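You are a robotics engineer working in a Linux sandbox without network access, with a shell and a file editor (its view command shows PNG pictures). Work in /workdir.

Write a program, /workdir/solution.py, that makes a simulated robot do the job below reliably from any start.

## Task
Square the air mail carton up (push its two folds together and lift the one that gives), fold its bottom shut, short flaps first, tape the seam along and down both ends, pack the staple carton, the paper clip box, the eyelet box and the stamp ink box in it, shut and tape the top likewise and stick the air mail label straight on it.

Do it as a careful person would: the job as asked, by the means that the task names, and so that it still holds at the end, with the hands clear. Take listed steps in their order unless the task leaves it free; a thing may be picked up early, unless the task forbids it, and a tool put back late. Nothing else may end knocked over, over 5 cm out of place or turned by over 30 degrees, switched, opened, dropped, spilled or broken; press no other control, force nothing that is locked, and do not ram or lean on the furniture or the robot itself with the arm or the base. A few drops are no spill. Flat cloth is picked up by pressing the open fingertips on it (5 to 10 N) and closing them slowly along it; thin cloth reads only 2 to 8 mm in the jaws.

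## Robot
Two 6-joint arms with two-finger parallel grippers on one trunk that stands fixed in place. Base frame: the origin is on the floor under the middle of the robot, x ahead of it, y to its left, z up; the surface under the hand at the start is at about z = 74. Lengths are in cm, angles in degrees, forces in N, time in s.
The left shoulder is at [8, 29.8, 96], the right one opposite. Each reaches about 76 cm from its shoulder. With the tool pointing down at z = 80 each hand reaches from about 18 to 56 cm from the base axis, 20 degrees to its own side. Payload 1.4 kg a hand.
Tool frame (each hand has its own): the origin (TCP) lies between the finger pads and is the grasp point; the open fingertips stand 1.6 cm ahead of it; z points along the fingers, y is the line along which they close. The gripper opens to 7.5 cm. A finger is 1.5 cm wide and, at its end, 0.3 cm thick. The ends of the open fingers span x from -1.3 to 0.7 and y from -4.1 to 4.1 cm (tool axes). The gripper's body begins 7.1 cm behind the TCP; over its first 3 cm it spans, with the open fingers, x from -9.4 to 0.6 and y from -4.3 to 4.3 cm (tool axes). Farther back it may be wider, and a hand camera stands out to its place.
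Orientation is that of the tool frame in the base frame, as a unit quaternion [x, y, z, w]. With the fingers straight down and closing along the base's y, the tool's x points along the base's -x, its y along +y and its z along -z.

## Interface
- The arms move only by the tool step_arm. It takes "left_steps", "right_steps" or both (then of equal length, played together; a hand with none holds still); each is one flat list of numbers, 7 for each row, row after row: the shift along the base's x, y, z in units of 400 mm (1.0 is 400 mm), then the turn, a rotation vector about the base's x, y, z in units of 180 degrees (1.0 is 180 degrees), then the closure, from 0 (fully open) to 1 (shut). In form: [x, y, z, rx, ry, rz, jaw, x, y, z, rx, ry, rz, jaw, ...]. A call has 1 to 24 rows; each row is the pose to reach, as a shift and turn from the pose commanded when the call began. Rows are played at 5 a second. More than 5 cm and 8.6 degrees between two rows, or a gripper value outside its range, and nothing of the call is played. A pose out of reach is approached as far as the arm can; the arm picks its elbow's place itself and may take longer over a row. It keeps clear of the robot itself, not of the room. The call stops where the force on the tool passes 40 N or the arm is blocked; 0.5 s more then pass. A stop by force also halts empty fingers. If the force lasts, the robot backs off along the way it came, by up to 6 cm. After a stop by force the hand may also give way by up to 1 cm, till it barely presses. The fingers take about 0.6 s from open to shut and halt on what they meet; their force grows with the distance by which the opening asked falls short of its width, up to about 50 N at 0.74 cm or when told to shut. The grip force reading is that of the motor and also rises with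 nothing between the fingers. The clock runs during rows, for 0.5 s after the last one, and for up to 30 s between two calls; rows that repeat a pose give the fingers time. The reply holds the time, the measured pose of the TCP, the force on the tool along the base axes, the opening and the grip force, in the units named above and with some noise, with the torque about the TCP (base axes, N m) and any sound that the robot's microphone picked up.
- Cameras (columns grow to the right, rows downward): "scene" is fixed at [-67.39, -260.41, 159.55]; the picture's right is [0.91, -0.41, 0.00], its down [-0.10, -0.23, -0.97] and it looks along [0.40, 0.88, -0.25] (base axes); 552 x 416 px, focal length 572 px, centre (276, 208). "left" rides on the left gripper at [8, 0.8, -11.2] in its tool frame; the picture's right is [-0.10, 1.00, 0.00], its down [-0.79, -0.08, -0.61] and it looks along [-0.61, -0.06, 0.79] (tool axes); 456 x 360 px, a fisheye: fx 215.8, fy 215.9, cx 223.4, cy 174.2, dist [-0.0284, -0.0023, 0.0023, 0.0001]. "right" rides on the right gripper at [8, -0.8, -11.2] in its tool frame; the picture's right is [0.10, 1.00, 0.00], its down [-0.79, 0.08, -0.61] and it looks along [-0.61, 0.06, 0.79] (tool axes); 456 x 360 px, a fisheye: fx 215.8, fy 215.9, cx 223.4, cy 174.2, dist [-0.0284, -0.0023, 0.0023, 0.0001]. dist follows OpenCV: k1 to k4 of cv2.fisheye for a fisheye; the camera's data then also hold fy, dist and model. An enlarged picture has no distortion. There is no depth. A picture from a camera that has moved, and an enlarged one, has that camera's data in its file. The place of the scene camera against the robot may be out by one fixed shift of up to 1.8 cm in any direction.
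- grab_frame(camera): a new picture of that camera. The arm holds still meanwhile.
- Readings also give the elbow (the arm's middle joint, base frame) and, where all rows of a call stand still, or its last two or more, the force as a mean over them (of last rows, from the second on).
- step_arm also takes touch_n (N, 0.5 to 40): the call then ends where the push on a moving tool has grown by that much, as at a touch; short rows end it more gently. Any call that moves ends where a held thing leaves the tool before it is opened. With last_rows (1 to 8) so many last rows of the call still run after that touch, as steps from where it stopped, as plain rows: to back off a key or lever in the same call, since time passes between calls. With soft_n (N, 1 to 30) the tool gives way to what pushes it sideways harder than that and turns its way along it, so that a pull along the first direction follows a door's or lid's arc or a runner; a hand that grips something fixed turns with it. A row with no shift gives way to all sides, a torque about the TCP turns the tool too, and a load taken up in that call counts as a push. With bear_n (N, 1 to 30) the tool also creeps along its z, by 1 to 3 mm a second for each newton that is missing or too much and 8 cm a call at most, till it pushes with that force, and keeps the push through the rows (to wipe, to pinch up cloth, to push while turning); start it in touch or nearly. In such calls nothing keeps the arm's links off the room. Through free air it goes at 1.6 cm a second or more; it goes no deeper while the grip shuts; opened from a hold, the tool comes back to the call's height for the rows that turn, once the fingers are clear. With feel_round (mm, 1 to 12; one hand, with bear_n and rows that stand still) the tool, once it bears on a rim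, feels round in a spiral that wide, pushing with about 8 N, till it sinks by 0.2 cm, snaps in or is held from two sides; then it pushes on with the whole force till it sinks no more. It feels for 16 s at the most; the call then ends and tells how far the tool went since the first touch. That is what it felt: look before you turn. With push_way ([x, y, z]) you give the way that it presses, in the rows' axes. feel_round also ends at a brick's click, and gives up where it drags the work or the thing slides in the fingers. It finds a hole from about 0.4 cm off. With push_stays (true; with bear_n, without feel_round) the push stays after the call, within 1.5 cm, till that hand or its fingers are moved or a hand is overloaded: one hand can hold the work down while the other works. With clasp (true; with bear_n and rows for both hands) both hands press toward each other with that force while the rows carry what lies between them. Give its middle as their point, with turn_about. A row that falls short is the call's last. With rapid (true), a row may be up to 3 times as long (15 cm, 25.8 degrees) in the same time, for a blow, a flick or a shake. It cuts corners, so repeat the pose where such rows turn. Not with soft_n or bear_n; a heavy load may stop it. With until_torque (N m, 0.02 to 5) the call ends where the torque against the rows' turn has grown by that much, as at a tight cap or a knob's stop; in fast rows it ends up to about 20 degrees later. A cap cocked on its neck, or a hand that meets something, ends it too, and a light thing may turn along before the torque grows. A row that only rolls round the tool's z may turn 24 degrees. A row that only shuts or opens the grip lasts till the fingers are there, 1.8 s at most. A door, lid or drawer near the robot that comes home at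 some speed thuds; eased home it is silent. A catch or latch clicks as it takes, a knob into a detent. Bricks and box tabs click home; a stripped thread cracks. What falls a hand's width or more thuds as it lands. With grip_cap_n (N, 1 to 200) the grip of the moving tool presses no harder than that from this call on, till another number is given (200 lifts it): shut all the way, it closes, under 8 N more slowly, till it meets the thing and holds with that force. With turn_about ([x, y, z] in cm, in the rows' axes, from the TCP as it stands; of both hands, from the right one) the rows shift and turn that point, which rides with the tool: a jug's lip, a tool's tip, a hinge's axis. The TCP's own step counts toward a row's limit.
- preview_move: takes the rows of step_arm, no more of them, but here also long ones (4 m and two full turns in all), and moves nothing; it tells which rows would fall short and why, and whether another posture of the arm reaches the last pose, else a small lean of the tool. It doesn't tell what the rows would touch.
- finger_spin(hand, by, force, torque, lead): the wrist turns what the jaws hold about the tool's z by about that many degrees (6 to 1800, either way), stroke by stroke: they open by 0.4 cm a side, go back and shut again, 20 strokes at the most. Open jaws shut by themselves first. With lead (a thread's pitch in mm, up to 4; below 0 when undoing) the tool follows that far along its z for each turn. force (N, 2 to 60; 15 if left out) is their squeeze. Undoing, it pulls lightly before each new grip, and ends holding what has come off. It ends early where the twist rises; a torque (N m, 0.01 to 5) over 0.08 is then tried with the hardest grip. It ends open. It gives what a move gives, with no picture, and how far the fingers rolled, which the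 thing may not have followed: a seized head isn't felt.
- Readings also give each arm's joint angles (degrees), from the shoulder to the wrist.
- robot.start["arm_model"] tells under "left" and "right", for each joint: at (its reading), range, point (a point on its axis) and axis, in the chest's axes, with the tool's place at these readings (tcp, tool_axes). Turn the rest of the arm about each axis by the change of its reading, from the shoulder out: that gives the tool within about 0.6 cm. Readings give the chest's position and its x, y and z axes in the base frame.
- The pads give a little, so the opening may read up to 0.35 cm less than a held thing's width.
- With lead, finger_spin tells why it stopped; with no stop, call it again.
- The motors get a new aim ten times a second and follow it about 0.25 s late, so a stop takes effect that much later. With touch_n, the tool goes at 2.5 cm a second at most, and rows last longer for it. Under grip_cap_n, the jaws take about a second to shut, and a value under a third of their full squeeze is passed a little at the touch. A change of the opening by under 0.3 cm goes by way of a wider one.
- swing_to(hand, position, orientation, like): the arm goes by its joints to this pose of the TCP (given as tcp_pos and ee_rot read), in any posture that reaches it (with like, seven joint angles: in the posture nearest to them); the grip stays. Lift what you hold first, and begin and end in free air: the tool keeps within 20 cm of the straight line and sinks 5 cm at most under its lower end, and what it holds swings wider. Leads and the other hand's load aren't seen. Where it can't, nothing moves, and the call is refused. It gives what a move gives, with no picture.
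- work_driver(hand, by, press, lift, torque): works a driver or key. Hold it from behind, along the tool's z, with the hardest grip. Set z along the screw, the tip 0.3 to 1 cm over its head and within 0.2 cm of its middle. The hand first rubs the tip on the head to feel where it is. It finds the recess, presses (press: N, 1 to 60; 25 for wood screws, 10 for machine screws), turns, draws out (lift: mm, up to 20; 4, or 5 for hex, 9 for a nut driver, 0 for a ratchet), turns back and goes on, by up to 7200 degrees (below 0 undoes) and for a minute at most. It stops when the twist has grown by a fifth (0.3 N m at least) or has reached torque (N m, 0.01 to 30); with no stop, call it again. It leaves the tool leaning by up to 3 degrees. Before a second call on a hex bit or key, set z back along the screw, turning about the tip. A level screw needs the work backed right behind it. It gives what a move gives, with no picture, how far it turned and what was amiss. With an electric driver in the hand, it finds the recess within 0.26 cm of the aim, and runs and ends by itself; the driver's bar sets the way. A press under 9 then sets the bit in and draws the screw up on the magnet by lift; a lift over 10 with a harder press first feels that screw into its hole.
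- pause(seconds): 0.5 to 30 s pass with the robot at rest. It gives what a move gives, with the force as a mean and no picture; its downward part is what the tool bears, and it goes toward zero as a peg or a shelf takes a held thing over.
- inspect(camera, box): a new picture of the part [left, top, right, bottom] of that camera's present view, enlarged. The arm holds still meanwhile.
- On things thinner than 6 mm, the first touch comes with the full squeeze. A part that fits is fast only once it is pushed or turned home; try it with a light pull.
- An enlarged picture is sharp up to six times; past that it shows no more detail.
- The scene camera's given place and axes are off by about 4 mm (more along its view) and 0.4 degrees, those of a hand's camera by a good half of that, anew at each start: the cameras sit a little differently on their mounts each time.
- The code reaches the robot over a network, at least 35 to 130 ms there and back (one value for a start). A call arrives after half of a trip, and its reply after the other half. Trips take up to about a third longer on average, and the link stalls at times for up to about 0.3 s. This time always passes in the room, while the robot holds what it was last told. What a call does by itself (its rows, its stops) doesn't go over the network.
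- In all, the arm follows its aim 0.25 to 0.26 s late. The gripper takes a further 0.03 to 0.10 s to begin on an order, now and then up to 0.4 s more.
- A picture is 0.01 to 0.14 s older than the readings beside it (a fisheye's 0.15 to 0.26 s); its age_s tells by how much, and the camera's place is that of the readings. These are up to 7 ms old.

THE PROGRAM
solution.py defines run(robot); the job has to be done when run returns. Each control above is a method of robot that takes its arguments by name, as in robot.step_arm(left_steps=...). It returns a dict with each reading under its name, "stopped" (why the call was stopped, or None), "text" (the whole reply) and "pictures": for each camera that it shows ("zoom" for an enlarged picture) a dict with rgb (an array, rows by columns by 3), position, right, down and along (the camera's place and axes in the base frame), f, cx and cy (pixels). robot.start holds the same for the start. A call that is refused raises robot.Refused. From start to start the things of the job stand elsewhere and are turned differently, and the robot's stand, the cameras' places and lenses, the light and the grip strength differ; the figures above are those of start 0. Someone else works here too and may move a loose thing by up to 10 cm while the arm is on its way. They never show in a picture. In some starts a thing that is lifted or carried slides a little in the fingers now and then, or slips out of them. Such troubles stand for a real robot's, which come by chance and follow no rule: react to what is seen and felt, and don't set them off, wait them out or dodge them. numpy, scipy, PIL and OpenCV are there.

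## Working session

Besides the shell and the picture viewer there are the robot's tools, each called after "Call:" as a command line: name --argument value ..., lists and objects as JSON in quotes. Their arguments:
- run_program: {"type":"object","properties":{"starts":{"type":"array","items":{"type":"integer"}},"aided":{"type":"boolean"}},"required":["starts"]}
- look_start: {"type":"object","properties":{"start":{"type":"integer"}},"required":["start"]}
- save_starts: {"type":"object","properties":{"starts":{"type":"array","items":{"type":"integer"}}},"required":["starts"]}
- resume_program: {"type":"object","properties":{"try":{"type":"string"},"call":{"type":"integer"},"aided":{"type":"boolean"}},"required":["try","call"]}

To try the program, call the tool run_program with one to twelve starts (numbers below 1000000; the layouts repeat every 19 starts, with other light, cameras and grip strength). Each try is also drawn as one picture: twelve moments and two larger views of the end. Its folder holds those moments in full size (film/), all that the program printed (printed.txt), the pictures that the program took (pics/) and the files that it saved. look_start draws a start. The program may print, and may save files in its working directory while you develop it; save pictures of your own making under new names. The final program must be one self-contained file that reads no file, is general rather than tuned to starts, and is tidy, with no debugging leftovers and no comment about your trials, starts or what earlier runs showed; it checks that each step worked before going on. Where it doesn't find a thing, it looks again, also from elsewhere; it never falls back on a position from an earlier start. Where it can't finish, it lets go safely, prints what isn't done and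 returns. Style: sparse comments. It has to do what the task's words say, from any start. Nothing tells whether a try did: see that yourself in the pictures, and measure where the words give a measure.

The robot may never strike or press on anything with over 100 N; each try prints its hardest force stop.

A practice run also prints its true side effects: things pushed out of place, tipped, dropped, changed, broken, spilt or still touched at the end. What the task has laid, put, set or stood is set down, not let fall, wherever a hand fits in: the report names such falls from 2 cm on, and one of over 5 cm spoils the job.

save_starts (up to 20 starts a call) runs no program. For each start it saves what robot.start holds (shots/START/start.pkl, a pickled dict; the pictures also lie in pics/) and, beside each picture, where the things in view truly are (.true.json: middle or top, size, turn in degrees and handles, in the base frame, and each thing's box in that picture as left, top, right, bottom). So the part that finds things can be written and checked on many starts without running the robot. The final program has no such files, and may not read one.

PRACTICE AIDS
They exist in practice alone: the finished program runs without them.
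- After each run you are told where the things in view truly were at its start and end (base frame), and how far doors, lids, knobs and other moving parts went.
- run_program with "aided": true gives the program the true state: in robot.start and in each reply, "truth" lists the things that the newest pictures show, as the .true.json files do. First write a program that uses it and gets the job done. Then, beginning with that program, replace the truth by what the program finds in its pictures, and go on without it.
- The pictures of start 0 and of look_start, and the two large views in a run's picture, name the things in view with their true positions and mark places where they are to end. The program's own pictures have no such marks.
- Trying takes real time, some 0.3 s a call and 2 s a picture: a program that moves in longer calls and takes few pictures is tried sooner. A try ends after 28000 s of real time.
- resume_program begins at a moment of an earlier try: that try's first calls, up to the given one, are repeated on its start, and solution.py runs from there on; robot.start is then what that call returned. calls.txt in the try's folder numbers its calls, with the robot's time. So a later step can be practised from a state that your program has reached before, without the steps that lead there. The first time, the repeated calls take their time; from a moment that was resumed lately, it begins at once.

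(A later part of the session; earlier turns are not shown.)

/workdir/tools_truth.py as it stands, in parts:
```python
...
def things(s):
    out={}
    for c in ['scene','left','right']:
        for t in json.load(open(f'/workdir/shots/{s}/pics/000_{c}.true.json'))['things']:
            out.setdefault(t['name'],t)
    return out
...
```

View /workdir/pics/m.png

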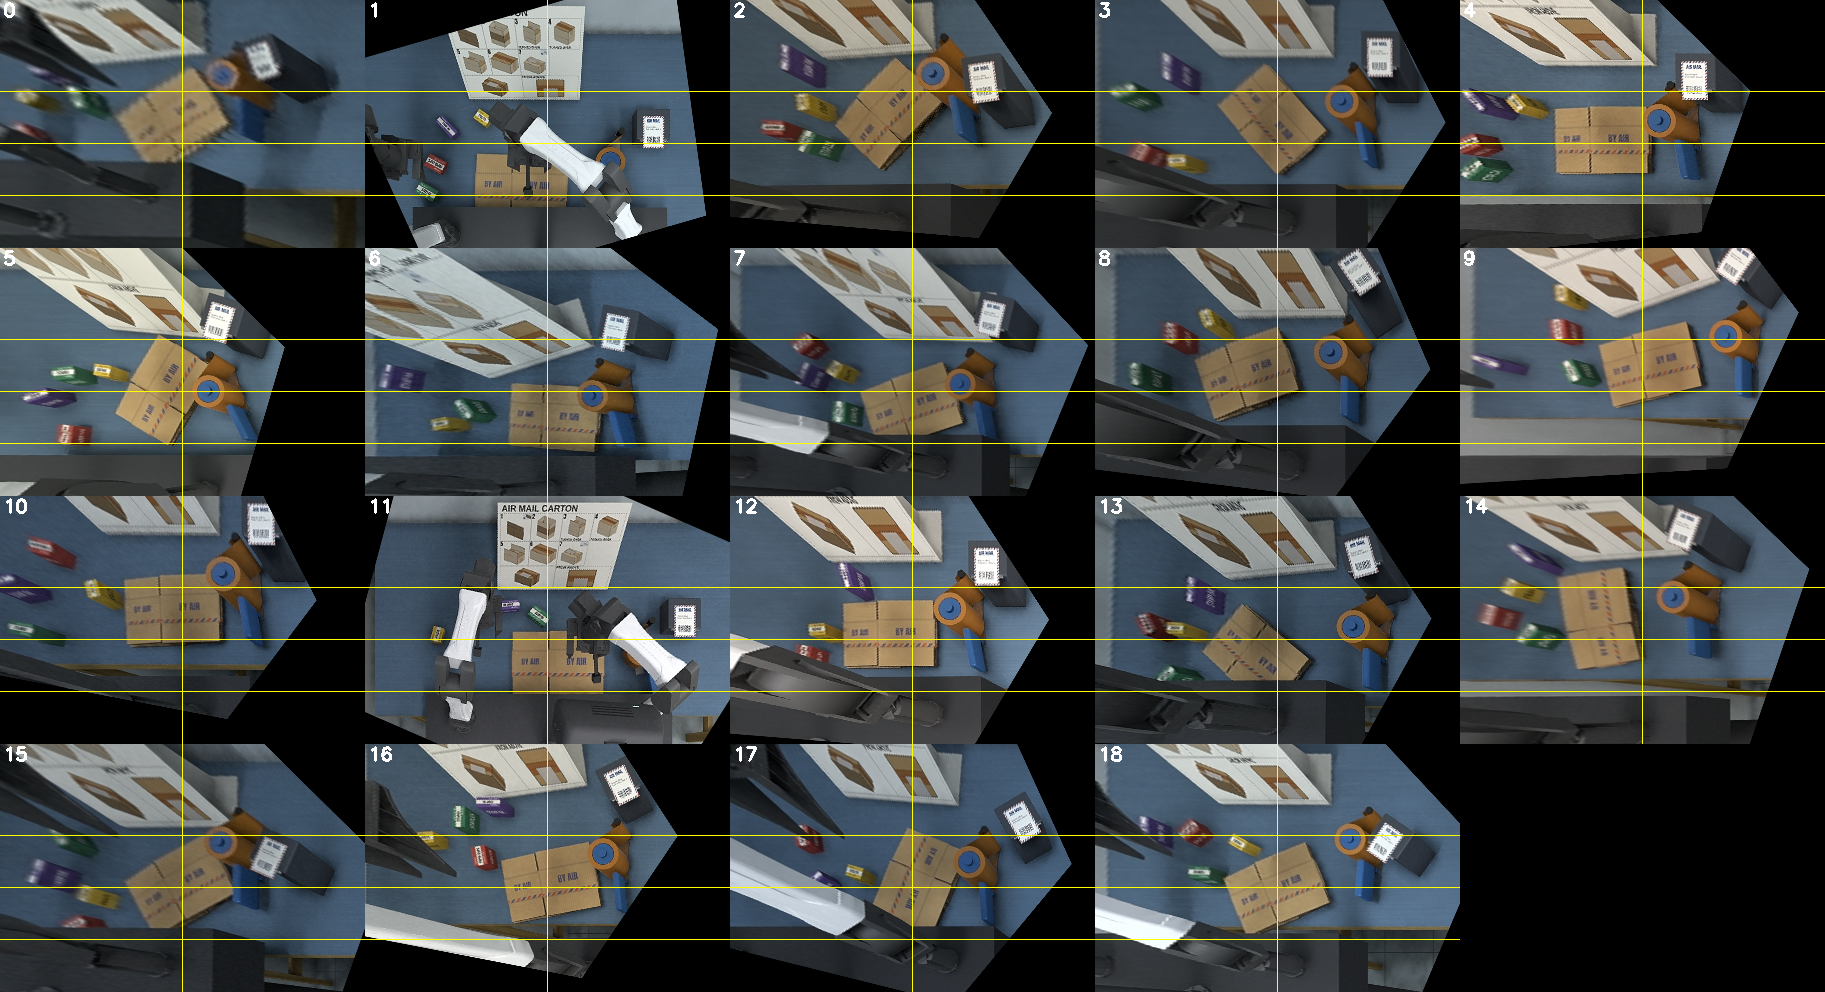

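```bash
cd /workdir; ls; cat src/a_core.py; cat src/z_dev.py; cat mk.sh; ls runs | tail -30
```

```text
__pycache__
dev
lg.sh
mk.sh
mont.py
pics
runs
shots
solution.py
src
start0
tools_truth.py
"""Erect, tape, pack, shut and label an air mail carton with two arms."""
import cv2
import numpy as np
from scipy.optimize import least_squares
from scipy.spatial.transform import Rotation

X, Y, Z = np.eye(3)
HANDS = ("left", "right")
SIDE = {"left": 1.0, "right": -1.0}
TABLE = 74.0


class Failed(Exception):
    """A step that did not work and cannot be mended."""


def vec(*a):
    return np.array(a, float)


def unit(v):
    v = np.asarray(v, float)
    return v / np.linalg.norm(v)


def rot(axis, degrees):
    return Rotation.from_rotvec(unit(axis) * np.radians(degrees)).as_matrix()


def rotvec(R):
    return Rotation.from_matrix(R).as_rotvec(degrees=True)


def wrap(angle, period=360.0):
    return (angle + period / 2) % period - period / 2


def heading(v):
    return np.degrees(np.arctan2(v[1], v[0]))


def flat(degrees):
    return vec(np.cos(np.radians(degrees)), np.sin(np.radians(degrees)), 0)


def frame(z, x):
    """Axes with z as given and x as near as possible to the given one."""
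    z = unit(z)
    x = unit(x - z * np.dot(x, z))
    return np.column_stack([x, np.cross(z, x), z])


def down(yaw=0.0, lean=0.0):
    """Fingers down with the camera behind them; a lean lifts the tips toward the yaw."""
    return rot(Z, yaw) @ rot(Y, -lean) @ frame(-Z, -X)


class Pose:
    """A rigid placement: position p and axes R."""

    def __init__(self, p=(0, 0, 0), R=np.eye(3)):
        self.p, self.R = np.array(p, float), np.array(R, float)

    def __matmul__(self, other):
        if isinstance(other, Pose):
            return Pose(self.p + self.R @ other.p, self.R @ other.R)
        return self.p + np.asarray(other, float) @ self.R.T

    def inv(self):
        return Pose(-self.R.T @ self.p, self.R.T)

    def shifted(self, d):
        return Pose(self.p + d, self.R)

    def turned(self, axis, degrees, about=None):
        Q = rot(axis, degrees)
        about = self.p if about is None else np.asarray(about, float)
        return Pose(about + Q @ (self.p - about), Q @ self.R)

    def toward(self, other, t):
        turn = Rotation.from_rotvec(t * rotvec(other.R @ self.R.T), degrees=True)
        return Pose(self.p + t * (other.p - self.p), turn.as_matrix() @ self.R)

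    def gap(self, other):
        return np.linalg.norm(other.p - self.p), np.linalg.norm(rotvec(other.R @ self.R.T))


# ---------------------------------------------------------------- arm model

UPPER, FORE, FORE_BEND = 26.4, np.hypot(24.5, 6.0), np.degrees(np.arctan2(6.0, 24.5))
STIFFNESS = vec(80, 80, 80, 10, 10, 10)
TIP = vec(-0.2, 0, 1.6)
OPEN = 7.5
BODY = np.array([[x, y * side, z] for side in (-1, 1) for x, y, z in (
    (-9.4, 4.3, -7.1), (0.6, 4.3, -7.1), (-9.4, 4.3, -10), (8.5, 1.6, -10), (10.3, 1.6, -12), (-4.4, 4, -17))])
LIMITS = np.array([[-148, 148], [-88, 118], [2, 175], [-88, 88], [2, 178], [-118, 118]], float)


def joints(hand, pose):
    """The six joint angles for a tool pose, and the arm's spare length."""
    x, _, z = pose.R.T
    wrist = pose.p - 16.63 * z - 4.4 * x - vec(6, 30 * SIDE[hand], 96)
    q1 = heading(wrist)
    out, side = flat(q1), flat(q1 + 90)
    pitch = np.degrees(np.arctan2(-z[2], z @ out))
    swing = np.degrees(np.arcsin(np.clip(z @ side, -1, 1)))
    r = wrist @ out - 2 - 7.4 * np.cos(np.radians(pitch))
    h = wrist[2] + 7.4 * np.sin(np.radians(pitch))
    d = np.hypot(r, h)
    bend = np.degrees(np.arccos(np.clip((d * d - UPPER ** 2 - FORE ** 2) / (2 * UPPER * FORE), -1, 1)))
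    q2 = np.degrees(np.arctan2(r, h) - np.arctan2(FORE * np.sin(np.radians(bend)),
                                                  UPPER + FORE * np.cos(np.radians(bend))))
    q3 = bend + FORE_BEND
    q4 = wrap(pitch - (q2 + q3 - 90))
    rest = rot(Z, q1) @ rot(Y, pitch) @ rot(Z, swing) @ frame(X, -Z)
    roll = heading(rest.T @ x)
    return vec(q1, q2, q3, q4, 90 + swing, roll), UPPER + FORE - d


def chain(hand, q):
    """The tool pose at these joint angles, with each joint's place and axis."""
    base, turn = vec(6, 30 * SIDE[hand], 96), rot(Z, q[0])
    shoulder = base + 2 * turn[:, 0]
    elbow = shoulder + UPPER * (turn @ rot(Y, q[1]))[:, 2]
    knuckle = elbow + FORE * (turn @ rot(Y, q[1] + q[2] - FORE_BEND))[:, 2]
    link = turn @ rot(Y, q[1] + q[2] + q[3] - 90)
    wrist = knuckle + 7.4 * link[:, 0]
    R = link @ rot(Z, q[4] - 90) @ frame(X, -Z) @ rot(Z, q[5])
    places = np.array([base, shoulder, elbow, knuckle, wrist, wrist])
    axes = np.array([Z, turn[:, 1], turn[:, 1], turn[:, 1], link[:, 2], R[:, 2]])
    return Pose(wrist + 16.63 * R[:, 2] + 4.4 * R[:, 0], R), places, axes


def loaded(hand, pose, forces):
    """The command under which the soft arm stands at the pose and exerts these (force, tool point) pairs."""
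    q = joints(hand, pose)[0]
    _, places, axes = chain(hand, q)
    torques = sum(np.einsum("ij,ij->i", axes, np.cross((pose @ at - places) / 100, force)) for force, at in forces)
    return chain(hand, q + np.degrees(torques / STIFFNESS))[0]


def tip(point, R):
    """The tool pose that has the fingertips at the point."""
    return Pose(point - R @ TIP, R)


def margin(hand, pose):
    """How many degrees the pose keeps from the nearest joint stop or from full stretch."""
    q, spare = joints(hand, pose)
    room = np.minimum(q - LIMITS[:, 0], LIMITS[:, 1] - q)
    room[4] -= 8
    return min(room.min(), 8 * spare)


def clearance(hand, pose):
    """How far the hand's body and wrist keep from the table and from the robot's own beam."""
    points = np.vstack([pose @ BODY, chain(hand, joints(hand, pose)[0])[1][3:5] - 4 * Z - 3 * X])
    return min(points[:, 2].min() - TABLE, np.maximum(points[:, 0] - 13, points[:, 2] - 90).min())


class Arms:
    """Moves both arms. A waypoint is a pose, or a pose and the force that the hand is to exert there."""

    def __init__(self, robot):
        self.robot = robot
        self.last = robot.start
        self.want = {h: self.pose(h) for h in HANDS}
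        self.told = dict(self.want)
        self.push = {h: np.zeros(3) for h in HANDS}
        self.point = {h: TIP for h in HANDS}
        self.load = {h: (np.zeros(3), TIP) for h in HANDS}
        self.opening = {h: OPEN for h in HANDS}

    def pose(self, hand):
        return Pose(self.last[hand + "_tcp_pos"], Rotation.from_quat(self.last[hand + "_ee_rot"]).as_matrix())

    def tip(self, hand):
        return self.pose(hand) @ TIP

    def force(self, hand):
        return np.array(self.last.get(hand + "_mean force", self.last[hand + "_force"]))

    def width(self, hand):
        return self.last[hand + "_gripper_width"]

    def wait(self, seconds=0.5):
        self.last = self.robot.pause(seconds=seconds)

    def move(self, left=None, right=None, speed=20.0, spin=40.0, opening=None, hold=0, **options):
        """Go through one waypoint or a list of them a hand; returns why that was cut short, or None."""
        paths = {h: p if isinstance(p, list) else [p] for h, p in zip(HANDS, (left, right)) if p is not None}
        legs = max(len(p) for p in paths.values())
        for h, p in paths.items():
            p = [w if isinstance(w, tuple) else (w, np.zeros(3)) for w in p]
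            paths[h] = [(self.want[h], self.push[h])] + p + p[-1:] * (legs - len(p))
            asked = opening.get(h) if isinstance(opening, dict) else opening
            self.opening[h] = self.opening[h] if asked is None else asked

        def lasts(a, b):
            far, turn = a[0].gap(b[0])
            return max(far / speed, turn / spin, np.linalg.norm(b[1] - a[1]) / (3 * speed), 1e-6)

        ends = np.cumsum([0] + [max(lasts(p[i], p[i + 1]) for p in paths.values()) for i in range(legs)])
        marks = [0.0]
        for end in ends[1:]:
            if end - marks[-1] > 0.12 or end == ends[-1]:
                marks += list(np.linspace(marks[-1], end, max(int(np.ceil((end - marks[-1]) * 5 - 1e-6)), 1) + 1)[1:])
        rows, before = [], self.told
        for t in marks[1:] + marks[-1:] * hold:
            i = int(np.clip(np.searchsorted(ends, t - 1e-9) - 1, 0, legs - 1))
            share = min((t - ends[i]) / (ends[i + 1] - ends[i]), 1.0)
            row = {}
            for h, p in paths.items():
                push = p[i][1] + share * (p[i + 1][1] - p[i][1])
                row[h] = loaded(h, p[i][0].toward(p[i + 1][0], share), [(push, self.point[h]), self.load[h]])
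            parts = max(int(max(np.divide(before[h].gap(row[h]), (4.9, 8.5)))) + 1 for h in row)
            rows += [{h: before[h].toward(row[h], (k + 1) / parts) for h in row} for k in range(parts)]
            before = row
        why = self._play(rows, options)
        for h, p in paths.items():
            self.want[h], self.push[h] = (self.pose(h), np.zeros(3)) if why else p[-1]
        return why

    def _play(self, rows, options):
        size = -(-len(rows) // -(-len(rows) // 24))
        for first in range(0, len(rows), size):
            part = {h: [row[h] for row in rows[first:first + size]] for h in rows[0]}
            steps = {h + "_steps": [float(v) for pose in poses for v in
                                    (*(pose.p - self.told[h].p) / 40, *rotvec(pose.R @ self.told[h].R.T) / 180,
                                     1 - self.opening[h] / OPEN)] for h, poses in part.items()}
            self.last = self.robot.step_arm(**steps, **options)
            short = [h for h in part if any(k.startswith(h + " hand out of reach") for k in self.last)]
            why = self.last["stopped"] or ("out of reach" if short else None)
            for h, poses in part.items():
                if h in short or "the measured one" in (why or ""):
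                    self.told[h] = self.pose(h)
                elif why:
                    way = [a.toward(b, t) for a, b in zip([self.told[h]] + poses, poses) for t in np.linspace(0, 1, 21)]
                    self.told[h] = min(way, key=lambda p: np.dot(p.gap(self.pose(h)), (1.0, 0.2)))
                else:
                    self.told[h] = poses[-1]
            if why:
                return why
        return None

    def go(self, hand, path, **options):
        return self.move(**{hand: path}, **options)

    def shift(self, hand, by, **options):
        return self.go(hand, self.want[hand].shifted(by), **options)

    def grip(self, hand, opening, **options):
        self.go(hand, (self.want[hand], self.push[hand]), opening=opening, **options)
        return self.width(hand)


# ---------------------------------------------------------------- development aids
import os, pickle, time, json
np.set_printoptions(precision=2, suppress=True, linewidth=200)
LOG = open("log.txt", "a", buffering=1)
T0 = time.time()
START = int(os.getcwd().split("start")[-1].split("_")[0]) if "start" in os.getcwd() else -1


def log(*a):
    print(*[round(float(x), 2) if isinstance(x, (float, np.floating)) else x for x in a], file=LOG)


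def fmt(v, n=1):
    return "(" + " ".join("%.*f" % (n, x) for x in np.ravel(v)) + ")"


class Spy:
    def __init__(self, robot):
        self.r, self.start, self.Refused, self.n, self.truth, self.t = robot, robot.start, robot.Refused, 0, {}, 0
        self.note(robot.start)

    def note(self, r):
        if r.get("truth"):
            self.truth.update({t["name"].replace("air mail carton ", ""): t for t in r["truth"]})
        self.t = r.get("time_s", self.t)

    def __getattr__(self, name):
        f = getattr(self.r, name)

        def call(**k):
            self.n += 1
            r = f(**k)
            self.note(r)
            if r.get("stopped") and "as much as was asked" not in r["stopped"]:
                log("   [%d %s] STOP %s" % (self.n, name, str(r["stopped"])[:150]))
            for line in r["text"].split("\n"):
                if not line.startswith(("left_", "right_", "time_s", "chest", "left joints", "right joints", "taken", "stopped", "stops so far")) and "times; it has" not in line:
                    log("   [%d %s] %s" % (self.n, name, line[:250]))
            return r
        return call


def state(A, tag="", hands=HANDS):
    s = "[%d] %s" % (A.robot.n, tag)
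    for h in hands:
        p = A.pose(h)
        e, r = p.p - A.want[h].p, rotvec(p.R @ A.want[h].R.T)
        s += " | %s %s e%s%s F%s w%.1f" % (h[0], fmt(A.tip(h)), fmt(e), " r" + fmt(r, 0) if np.abs(r).max() > 2.5 else "", fmt(A.force(h), 0), A.width(h))
    log(s + "  " + angles(A))


def angles(A):
    T = A.robot.truth
    skip = ("back wall", "right wall")
    return " ".join("%s=%.0f" % ("".join(w[0] for w in n.split()[:2]), t["now"]) for n, t in sorted(T.items()) if abs(t.get("now", 0)) > 2.5 and n not in skip)


def snap(A, camera="scene", at=None, size=40, name=None):
    if at is None:
        r = A.robot.grab_frame(camera=camera)
        pic = r["pictures"][camera]
    else:
        c = SCENE[0]
        d = np.array(at) - c["position"]
        z = d @ c["along"]
        u, v, s = c["cx"] + c["f"] * (d @ c["right"]) / z, c["cy"] + c["f"] * (d @ c["down"]) / z, c["f"] * size / z / 2
        box = [int(max(u - s, 0)), int(max(v - .75 * s, 0)), int(min(u + s, 552)), int(min(v + .75 * s, 416))]
        pic = A.robot.inspect(camera="scene", box=box)["pictures"]["zoom"]
    if name:
        cv2.imwrite("s_%03d_%s.png" % (A.robot.n, name), pic["rgb"][:, :, ::-1])
    return pic


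SCENE = [None]


def begin(robot):
    spy = Spy(robot)
    A = Arms(spy)
    SCENE[0] = (robot.start.get("pictures") or {}).get("scene") or pickle.load(open("/workdir/shots/%d/start.pkl" % (START % 19), "rb"))["pictures"]["scene"]
    return A


def true_carton(A):
    """Frame: x along the length, y across, z from the bottom to the top."""
    T = A.robot.truth
    c = {n: vec(*t["centre"]) for n, t in T.items() if "wall" in n and "centre" in t}
    z = vec(*T["left wall"]["axis"]) * -1
    x = vec(*T["back top flap"]["axis"]) if "back top flap" in T else c["left wall"] - c["right wall"]
    return Pose((c["left wall"] + c["right wall"]) / 2, frame(z, x))


def true_gun(A):
    t = A.robot.truth["blue tape gun"]
    R = rot(Z, t["yaw"])
    return Pose(vec(*t["centre"]) + R @ vec(14.1, -5.0, 0), R)


def checkpoint(A, name, **extra):
    d = {k: getattr(A, k) for k in ("want", "told", "push", "point", "load", "opening")}
    pickle.dump(pack((d, A.robot.n, A.robot.truth, SCENE[0], extra)), open("cp_%s.pkl" % name, "wb"))
    log("CHECKPOINT", name, "call", A.robot.n, "t=%.0f" % A.robot.t)


def pack(o):
    if isinstance(o, Pose): return ("__pose__", o.p, o.R)
    if isinstance(o, dict): return {k: pack(v) for k, v in o.items()}
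    if isinstance(o, (list, tuple)): return type(o)(pack(v) for v in o)
    return o


def unpack(o):
    if isinstance(o, tuple) and len(o) == 3 and isinstance(o[0], str) and o[0] == "__pose__": return Pose(o[1], o[2])
    if isinstance(o, dict): return {k: unpack(v) for k, v in o.items()}
    if isinstance(o, (list, tuple)): return type(o)(unpack(v) for v in o)
    return o


def restore(A, path):
    d, n, truth, SCENE[0], extra = unpack(pickle.load(open(path, "rb")))
    for k, v in d.items(): setattr(A, k, v)
    A.robot.n, A.robot.truth = n, {**truth, **A.robot.truth}
    return extra
#!/bin/bash
# usage: mk.sh exp.py  -> solution.py = src/[a-y]*.py + dev aids + experiment
cd /workdir; cat src/[a-y]*.py src/z_dev.py "$1" > solution.py; python3 -m py_compile solution.py && echo built
002_start4
003_start4
004_start23
004_start4
005_start23
005_start4
005_start42
006_start23
006_start4
006_start42
007_start23
007_start4
007_start42
007_start61
007_start80
007_start99
008_start23
008_start4
008_start42
008_start61
009_start23
009_start4
009_start42
009_start61
009_start80
009_start99
010_start23
010_start4
010_start61
010_start80
```

```bash
cd /workdir; cat dev/e7.py; cat dev/fake.py; cat tools_truth.py
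```

```text
LENGTH, WIDTH, CARD, FLAP = 21.0, 14.0, 0.38, 7.0

def square(A, mid, g=.4, rest=6):
    """mid: middle of the flat carton, folds along y"""
    R = {"left": rot(X, -40) @ down(), "right": rot(X, 40) @ down()}
    def at(h, y, z): return tip(vec(mid[0], mid[1] + SIDE[h] * y, z), R[h])
    def both(f, **o): return A.move(**{h: f(h) for h in HANDS}, **o)
    def here(h): return Pose(A.pose(h).p * vec(0, 1, 1) + A.want[h].p * X, R[h])
    both(lambda h: at(h, 20.5, 82), opening={"left": 0, "right": g})
    both(lambda h: (at(h, 20.5, 74.3), -4 * Z), speed=7, hold=1); state(A, "table")
    z = {h: A.tip(h)[2] for h in HANDS}
    both(lambda h: (at(h, 16.0, z[h]), vec(0, -SIDE[h] * 1.5, -3.5)), speed=4, hold=1); state(A, "slid")
    both(lambda h: (here(h), vec(0, -SIDE[h] * 7, -4)), speed=4, hold=1); state(A, "held")
    left, right = here("left"), here("right")
    A.move(left=(left, vec(0, -9, -7)), right=(right, vec(0, 10, -1)), speed=4, hold=1); state(A, "pre")
    left, right = here("left"), here("right")
    fold = left @ TIP * vec(1, 1, 0) + 74.4 * Z
    span = np.linalg.norm(A.tip("left") - A.tip("right"))
    def corner(a): return fold - LENGTH * Y + 14.2 * vec(0, -np.cos(np.radians(a)), np.sin(np.radians(a)))
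    def push(a, force, off, way=None):
        return Pose(corner(a) + off, R["right"]), force * unit(fold - corner(a) if way is None else way)
    off = right.p - corner(2)
    A.move(left=[(left, vec(0, -10, -7))], right=[push(a, f, off) for a, f in ((8, 13), (16, 15), (26, 15), (36, 14))], speed=4, hold=1)
    for force in (19, 23, 27, 0):
        shrunk = span - np.linalg.norm(A.tip("left") - A.tip("right")); state(A, "shrunk %.1f" % shrunk)
        if shrunk > 1.3 or not force: break
        A.move(left=(left, vec(0, -.7 * force, -9)), right=push(36, force, off), speed=4, hold=2)
    if A.robot.truth["left wall"]["now"] < 12: return False
    off = -R["right"][:, 2] * 1.2
    A.move(left=(left, vec(0, -6, -6)), right=push(45, 10, off), speed=4, opening={"right": 2.0}, hold=1); state(A, "fork")
    A.move(left=[(left, vec(0, -5, -5))], right=[push(a, 7, off) for a in (55, 65, 75, 85)] + [push(90, 11, off, vec(0, .45, -1))], speed=7); state(A, "90")
    A.go("left", [left.shifted(vec(0, 4, 1.5)), tip(fold + vec(0, 13, 10), rot(X, -25) @ down(0, 15))]); state(A, "left off")
    A.go("right", [push(a, 10, off, vec(0, .35, -1)) for a in np.linspace(95, 135, 6)], speed=6, hold=1); state(A, "135", ["right"])
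    A.wait(rest)
    A.go("right", [push(a, 0, off) for a in np.linspace(130, 75, 6)], speed=8)
    A.shift("right", -R["right"][:, 2] * 3); state(A, "free", ["right"])
    return True

def clasp_poses(mid, hd, pitch, swing=45):
    return {h: tip(mid + SIDE[h] * 11.0 * flat(hd + 90), rot(Z, hd) @ rot(Y, pitch) @ rot(Z, -SIDE[h] * swing) @ frame(X, -Z)) for h in HANDS}

def clasp_way(A, keys, force, **o):
    return A.move(**{h: [(clasp_poses(*k)[h], -SIDE[h] * force * flat(k[1] + 90)) for k in keys] for h in HANDS}, **o)

def quarter(A, mid, hd, goal, tag, force=6, p0=36, span=80):
    P = clasp_poses(mid, hd, p0)
    out = {h: SIDE[h] * flat(hd + 90) for h in HANDS}
    log(tag, [round(margin(h, P[h])) for h in HANDS], [round(clearance(h, P[h]), 1) for h in HANDS])
    A.move(**{h: [P[h].shifted(5 * out[h] + 6 * Z), P[h].shifted(3 * out[h])] for h in HANDS}, opening=0)
    clasp_way(A, [(mid, hd, p0)], force, speed=4, hold=1); state(A, "clasped")
    top = 89.8
    keys = [(mid + (goal - mid) * vec(1, 1, 0) * t + (top - mid[2]) * min(2.2 * t + .15, 1) * Z, hd * (1 - t), p0 + span * t) for t in np.linspace(0, 1, 9)]
    log([round(min(margin(h, clasp_poses(*k)[h]) for h in HANDS)) for k in keys])
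    clasp_way(A, keys, force, speed=8, spin=25, hold=1); state(A, "turned"); snap(A, at=goal, size=50, name=tag + "turned")
    C = true_carton(A); log(C.p, C.R[:, 2], C.R[:, 0])
    clasp_way(A, [(goal - .5 * Z, 0, p0 + span)], force, speed=4, hold=1); state(A, "set")
    P = clasp_poses(goal, 0, p0 + span)
    A.move(**{h: [P[h], P[h].shifted(SIDE[h] * 4 * Y)] for h in HANDS}, speed=5); snap(A, at=goal, size=50, name=tag + "set")
    C = true_carton(A); log(C.p, C.R[:, 2], C.R[:, 0])
    return C

def carton_exp(A, k):
    A.move(left=tip(vec(36,36,88), down()), right=tip(vec(40,-9.5,88), down()), opening=0)
    A.go("right", (tip(vec(40,-9.5,74.3), down()), -2*Z), speed=8)
    A.go("right", (tip(vec(40,-2.5,74.3), down()), -2*Z), speed=5); snap(A, at=(40,13,80), size=50)
    A.shift("right", 6*Z - Y)
    y0 = A.robot.truth["inside"]["top"][1] - 7
    if not square(A, vec(40, y0, 74), [.4, .25, .55][k], [3, 8, 15][k]): return
    snap(A, at=(40,18,80), size=50, name="squared"); C = true_carton(A); log(C.p, C.R[:, 2], C.R[:, 0], angles(A))
    checkpoint(A, "squared")
    quarter(A, C.p, heading(C.R[:, 0]) - 90, vec(40, 3, 86.1), "q1")
    checkpoint(A, "stood")

def gun_at(p, hd, th):
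    t = flat(hd)
    u = -(np.cos(np.radians(th)) * Z + np.sin(np.radians(th)) * t)
    v = -(np.cos(np.radians(th)) * t - np.sin(np.radians(th)) * Z)
    return Pose(p, np.column_stack([u, v, np.cross(u, v)]))

def gun_exp(A, k):
    snap(A, "right")
    A.robot.truth.setdefault("blue tape gun", {"centre": [39.9, -21.6, 76.9], "yaw": 10.0})
    G = true_gun(A)
    fwd, rev = Pose((-23, 3.3, -.7), down(0)), Pose((-19.3, 3.3, -.7), down(180))
    com = vec(-12, 4.5, 0)
    def gun(): 
        t = A.robot.truth["blue tape gun"]; return t["centre"], t["yaw"], t.get("tilt")
    A.go("right", (G @ fwd).shifted(9*Z), opening=5.5)
    A.go("right", G @ fwd, speed=8, hold=1)
    A.grip("right", 0); state(A, "gripped", ["right"])
    A.load["right"] = (4.5 * Z, fwd.inv() @ com)
    A.shift("right", 12*Z, speed=8, hold=2); state(A, "lifted", ["right"]); snap(A, at=G.p - 12*X, size=40); log(gun())
    H = Pose((28,-21,76.2), down(-60))
    A.go("right", H.shifted(12*Z), spin=30); state(A, "turned", ["right"]); A.go("right", H, speed=7, hold=1)
    A.load["right"] = (0 * Z, TIP); A.go("right", H, hold=1); state(A, "down", ["right"])
    A.grip("right", 5.5); A.shift("right", 12*Z); snap(A); log(gun())
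    G = true_gun(A)
    if margin("right", G @ rev) < 0: return
    a = A.want["right"]
    A.go("right", [a.turned(Z, 60), a.turned(Z, 120), (G @ rev).shifted(9*Z)], spin=42)
    A.go("right", G @ rev, speed=8, hold=1); A.grip("right", 0); state(A, "gripped", ["right"]); snap(A); log(gun())
    A.load["right"] = (4.5 * Z, rev.inv() @ com); A.point["right"] = rev.inv().p
    A.shift("right", 14*Z, speed=8, hold=2); state(A, "lifted", ["right"]); snap(A, at=G.p, size=50, name="lift2"); log(gun())
    if A.width("right") < 1: return
    hd = 140; t = flat(hd); th = [0, 0, 30][k]
    S = vec(47, -3, 76.5)
    A.go("right", [gun_at(S + 9*Z - 6*X, hd, th) @ rev, gun_at(S + 3*Z, hd, th) @ rev], speed=12, spin=30, hold=1); state(A, "over", ["right"])
    snap(A, at=S + 10*Z, size=50, name="over"); log(gun())
    A.go("left", tip(vec(33,23,82), down(-45, 20)), opening=0); A.go("left", (tip(vec(33,23,75.1), down(-45, 20)), -15*Z), speed=5)
    checkpoint(A, "over")
    N = [2, 6, 4][k]
    A.go("right", (gun_at(S, hd, th) @ rev, -N*Z), speed=3, hold=2); state(A, "press", ["right"])
    c = S + 6*t + 2*Z
    snap(A, at=c, size=24, name="press")
    r = S
    for i in range(3):
        r = r + 4*t; A.go("right", (gun_at(r, hd, th) @ rev, -N*Z), speed=4, hold=2); state(A, "run", ["right"])
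    snap(A, at=c, size=24, name="run"); log([n for n in A.robot.truth if "tape" in n])
    if k == 0:
        for i in range(3):
            r = r + 3*Z; A.go("right", gun_at(r, hd, th) @ rev, speed=4, hold=2); state(A, "up", ["right"])
        snap(A, at=c + 4*t + 3*Z, size=24, name="up")
    if k == 2:
        r = r + 4*Z + 3*t; A.go("right", gun_at(r, hd, th) @ rev, speed=4, hold=2); state(A, "up", ["right"])
    for a in (-20, -38, -52, -66) if k else (-30, -60, -80):
        if k == 1 and a < -40: r = r + 2*Z + 1.5*t
        if k == 2 and a < -40: r = r + 1*Z + 1.5*t
        A.go("right", gun_at(r, hd, a) @ rev, speed=8, spin=20, hold=2); state(A, "th%d" % a, ["right"])
        snap(A, at=c + 6*t + 3*Z, size=30, name="th%d" % -a)
    A.shift("right", 6*Z + 3*t, speed=6, hold=2); state(A, "away", ["right"]); snap(A, at=c + 4*t + 3*Z, size=40, name="away")

def run(robot):
    A = begin(robot)
    k = START // 19
    if k < 3: carton_exp(A, k)
    else: gun_exp(A, k - 3)
"""Dry run of solution.py against a perfect-tracking fake robot (catches coding errors)."""
import sys,os,pickle,json,runpy,numpy as np
from scipy.spatial.transform import Rotation as Ro
sys.path.insert(0,'/workdir')
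from tools_truth import things
S=int(sys.argv[1]); d='/tmp/fake_start%d'%S; os.makedirs(d,exist_ok=True); os.chdir(d); open('log.txt','w')
class R:
    class Refused(Exception): pass
    def __init__(s):
        s.start=pickle.load(open('/workdir/shots/%d/start.pkl'%(S%19),'rb')); s.truth=list(things(S%19).values())
        for t in s.truth:
            if t['name'].endswith('left wall'): t['now']=90
        s.start['truth']=s.truth; s.s=dict(s.start); s.s['text']=''; s.s['stopped']=None
    def step_arm(s,**k):
        n=0
        for h in('left','right'):
            if h+'_steps' in k:
                r=np.array(k[h+'_steps']).reshape(-1,7); n=len(r); assert n<=24
                s.s[h+'_tcp_pos']=list(np.array(s.s[h+'_tcp_pos'])+40*r[-1,:3]); s.s[h+'_ee_rot']=list((Ro.from_rotvec(r[-1,3:6]*np.pi)*Ro.from_quat(s.s[h+'_ee_rot'])).as_quat())
                s.s[h+'_gripper_width']=max(7.5*(1-r[-1,6]),2.2)
        s.s['time_s']+=n/5+.6
        return dict(s.s)
    def pause(s,seconds): s.s['time_s']+=seconds; return dict(s.s)
    def grab_frame(s,camera): return dict(s.s)
    def inspect(s,camera,box): return dict(s.s,pictures={'zoom':s.start['pictures']['scene']})
runpy.run_path('/workdir/solution.py')['run'](R())
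print(open('log.txt').read()[-int(sys.argv[2]):] if len(sys.argv)>2 else 'ok')
import json,pickle,sys
def things(s):
    out={}
    for c in ['scene','left','right']:
        for t in json.load(open(f'/workdir/shots/{s}/pics/000_{c}.true.json'))['things']:
            out.setdefault(t['name'],t)
    return out
if __name__=='__main__':
    for s in range(19):
        T=things(s); st=pickle.load(open(f'/workdir/shots/{s}/start.pkl','rb'))
        print('---',s,st['left_tcp_pos'],st['right_tcp_pos'],st['chest position'],st['pictures']['scene']['position'])
        for n,t in T.items():
            if 'flap' in n or 'wall' in n: continue
            print('  ',n,t.get('centre',t.get('top')),t.get('size'),t.get('yaw'),t.get('handles',''))
```

View /workdir/start0/pics/000_scene.png

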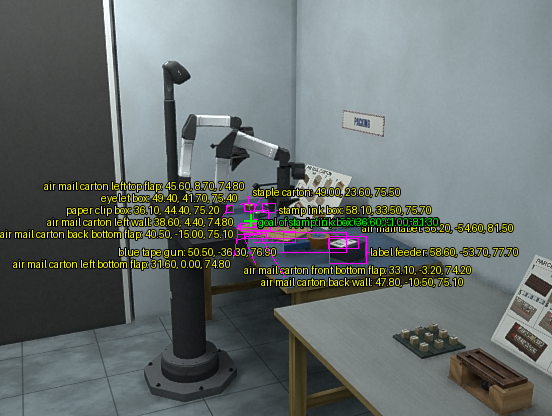

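```bash
cd /workdir; ls pics runs/010_start80 runs/010_start80/pics; cat runs/010_start80/log.txt; python3 -c "
from tools_truth import things
import json
for n,t in things(4).items(): print(json.dumps(t))"
```

```text
pics:
m.png
m2.png
m3.png
m_hand.png
m_scene.png

runs/010_start80:
calls.txt
cp_over.pkl
film
film.png
log.txt
pics
printed.txt
s_018_lift2.png
s_020_over.png
s_024_press.png
s_028_run.png
s_030_th20.png
s_032_th38.png
s_034_th52.png
s_036_th66.png
s_038_away.png
solution.py

runs/010_start80/pics:
000_left.json
000_left.png
000_right.json
000_right.png
000_scene.json
000_scene.png
001_right.json
001_right.png
007_zoom.json
007_zoom.png
015_scene.json
015_scene.png
020_scene.json
020_scene.png
022_zoom.json
022_zoom.png
025_zoom.json
025_zoom.png
030_zoom.json
030_zoom.png
035_zoom.json
035_zoom.png
037_zoom.json
037_zoom.png
039_zoom.json
039_zoom.png
042_zoom.json
042_zoom.png
044_zoom.json
044_zoom.png
046_zoom.json
046_zoom.png
[4] gripped | r (31.8 -24.7 74.9) e(0.1 0.1 0.3) F(-0 -1 2) w2.2  
[5] lifted | r (31.5 -24.7 86.0) e(-0.1 0.0 -0.5) F(-0 -0 -5) w2.2  
([39.7, -22.1, 87.8], 7.0, 1)
[7] turned | r (28.3 -21.4 86.5) e(0.2 -0.2 -0.1) F(2 0 -5) w2.2  
[9] down | r (28.4 -21.1 74.9) e(0.3 0.0 0.3) F(-1 -1 4) w2.2  
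([34.1, -28.1, 76.9], -62.0, 0)
[15] gripped | r (30.4 -24.0 74.9) e(0.3 0.2 0.3) F(-1 0 2) w2.2  
([34.1, -28.1, 76.9], -64.0, 0)
[17] lifted | r (29.9 -24.3 88.2) e(-0.1 -0.1 -0.4) F(-0 0 -5) w2.2  
([33.5, -28.4, 90.0], -64.0, 2)
[19] over | r (50.8 -3.5 99.1) e(-0.2 -0.2 0.1) F(-1 -0 -3) w2.2  
([50.7, -5.9, 93.3], 150.0, 89)
CHECKPOINT over call 22 t=38
[23] press | r (50.9 -3.4 95.8) e(-0.1 0.0 -0.1) F(-0 -0 2) w2.2  
[25] run | r (48.4 -1.0 96.0) e(0.5 -0.2 -0.0) F(2 -0 2) w2.2  
[26] run | r (45.3 1.7 96.1) e(0.5 -0.1 0.1) F(2 -0 2) w2.2  
[27] run | r (42.3 4.2 96.1) e(0.5 -0.1 0.1) F(2 0 2) w2.2  
['blue tape gun']
[29] th-20 | r (46.6 0.1 93.8) e(-0.2 -0.1 0.1) F(-1 -0 -3) w2.2  
[31] th-38 | r (50.3 -3.0 90.0) e(-0.2 -0.1 0.2) F(-2 -0 -3) w2.2  
[33] th-52 | r (51.4 -3.7 88.3) e(-0.1 0.0 0.4) F(-2 -0 -3) w2.2  
   [35 step_arm] right hand out of reach, approached as far as the arm can: row 3 (row 3: joint 4 at its end (1 is at the shoulder); short by 0.8 cm and 4.0 degrees)
[35] th-66 | r (51.7 -3.8 87.5) e(0.0 0.0 0.0) F(-1 -1 -2) w2.2  
   [37 step_arm] right hand out of reach, approached as far as the arm can: row 1 (row 1: joint 4 at its end (1 is at the shoulder); short by 0.9 cm and 2.0 degrees)
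[37] away | r (51.8 -3.5 88.5) e(0.0 0.0 0.0) F(-2 -0 -5) w2.2  
{"name": "staple carton", "centre": [28.8, 49.4, 75.5], "size": [7.5, 4.5, 3.0], "yaw": -51.0, "tilt": 0, "foot_top_z": [74.0, 77.0], "box": [122, 194, 160, 215]}
{"name": "air mail carton inside", "top": [35.5, 17.0, 81.3], "size": [19.8, 12.8], "yaw": -90.0}
{"name": "paper clip box", "centre": [38.0, 52.9, 75.2], "size": [7.0, 5.0, 2.4], "yaw": 113.0, "tilt": 0, "foot_top_z": [74.0, 76.4], "box": [161, 189, 195, 207]}
{"name": "eyelet box", "centre": [51.8, 34.5, 75.4], "size": [5.5, 4.0, 2.8], "yaw": 41.0, "tilt": 0, "foot_top_z": [74.0, 76.8], "box": [240, 202, 268, 222]}
{"name": "stamp ink box", "centre": [52.1, 46.6, 75.7], "size": [8.5, 3.4, 3.4], "yaw": -137.0, "tilt": 0, "foot_top_z": [74.0, 77.4], "box": [225, 186, 255, 209]}
{"name": "air mail label", "centre": [53.5, -35.0, 81.5], "size": [7.6, 11.4, 0.0], "yaw": -90.0, "tilt": 0, "foot_top_z": [81.4, 81.6], "box": [393, 300, 522, 347]}
{"name": "air mail carton back bottom flap", "centre": [31.4, 3.0, 75.1], "handles": [[28.6, -0.4, 75.1]], "moves": "turns", "axis": [0.0, -1.0, 0.0], "pivot": [34.9, 3.0, 75.1], "now": 0.0, "shut_open": [90.0, 0.0], "box": [160, 253, 230, 307]}
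{"name": "air mail carton right bottom flap", "centre": [31.8, -0.5, 74.4], "handles": [[29.0, 1.7, 74.3]], "moves": "turns", "axis": [0.0, 1.0, -0.03], "pivot": [35.3, -0.5, 74.4], "now": -0.0, "shut_open": [90.0, 0.0], "box": [184, 300, 233, 309]}
{"name": "air mail carton back wall", "centre": [40.0, 3.0, 75.1], "moves": "turns", "axis": [-1.0, 0.0, 0.0], "pivot": [40.0, -7.5, 74.9], "now": 178.0, "shut_open": [90.0, 0.0], "box": [199, 246, 290, 301]}
{"name": "air mail carton front bottom flap", "centre": [31.4, 17.0, 74.2], "handles": [[28.6, 20.4, 74.2]], "moves": "turns", "axis": [0.0, 1.0, 0.0], "pivot": [34.9, 17.0, 74.2], "now": 0.0, "shut_open": [90.0, 0.0], "box": [150, 238, 168, 277]}
{"name": "air mail carton right wall", "centre": [40.0, -0.5, 74.4], "moves": "turns", "axis": [-1.0, 0.0, 0.0], "pivot": [40.0, 6.5, 74.3], "now": 2.0, "shut_open": [90.0, 0.0], "box": [232, 294, 277, 302]}
{"name": "air mail carton left bottom flap", "centre": [31.8, 20.5, 74.8], "handles": [[29.0, 18.3, 74.9]], "moves": "turns", "axis": [0.0, -1.0, 0.03], "pivot": [35.3, 20.5, 74.8], "now": 0.0, "shut_open": [90.0, 0.0], "box": [152, 232, 202, 257]}
{"name": "air mail carton left wall", "centre": [40.0, 20.5, 74.8], "moves": "turns", "axis": [-1.0, 0.0, 0.0], "pivot": [40.0, 13.5, 74.9], "now": 2.0, "shut_open": [90.0, 0.0], "box": [188, 227, 251, 252]}
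{"name": "air mail carton back top flap", "centre": [48.6, 3.0, 75.1], "handles": [[51.4, 3.0, 75.1]], "moves": "turns", "axis": [0.0, 1.0, 0.0], "pivot": [45.1, 3.0, 75.1], "now": 0.0, "shut_open": [90.0, 0.0], "box": [255, 242, 336, 285]}
{"name": "air mail carton front top flap", "centre": [48.6, 17.0, 74.2], "handles": [[51.4, 17.0, 74.2]], "moves": "turns", "axis": [0.0, -1.0, 0.0], "pivot": [45.1, 17.0, 74.2], "now": 0.0, "shut_open": [90.0, 0.0]}
{"name": "air mail carton left top flap", "centre": [48.2, 20.5, 74.8], "handles": [[51.0, 20.5, 74.8]], "moves": "turns", "axis": [0.0, 1.0, -0.03], "pivot": [44.7, 20.5, 74.8], "now": 0.0, "shut_open": [90.0, 0.0], "box": [232, 224, 287, 246]}
```

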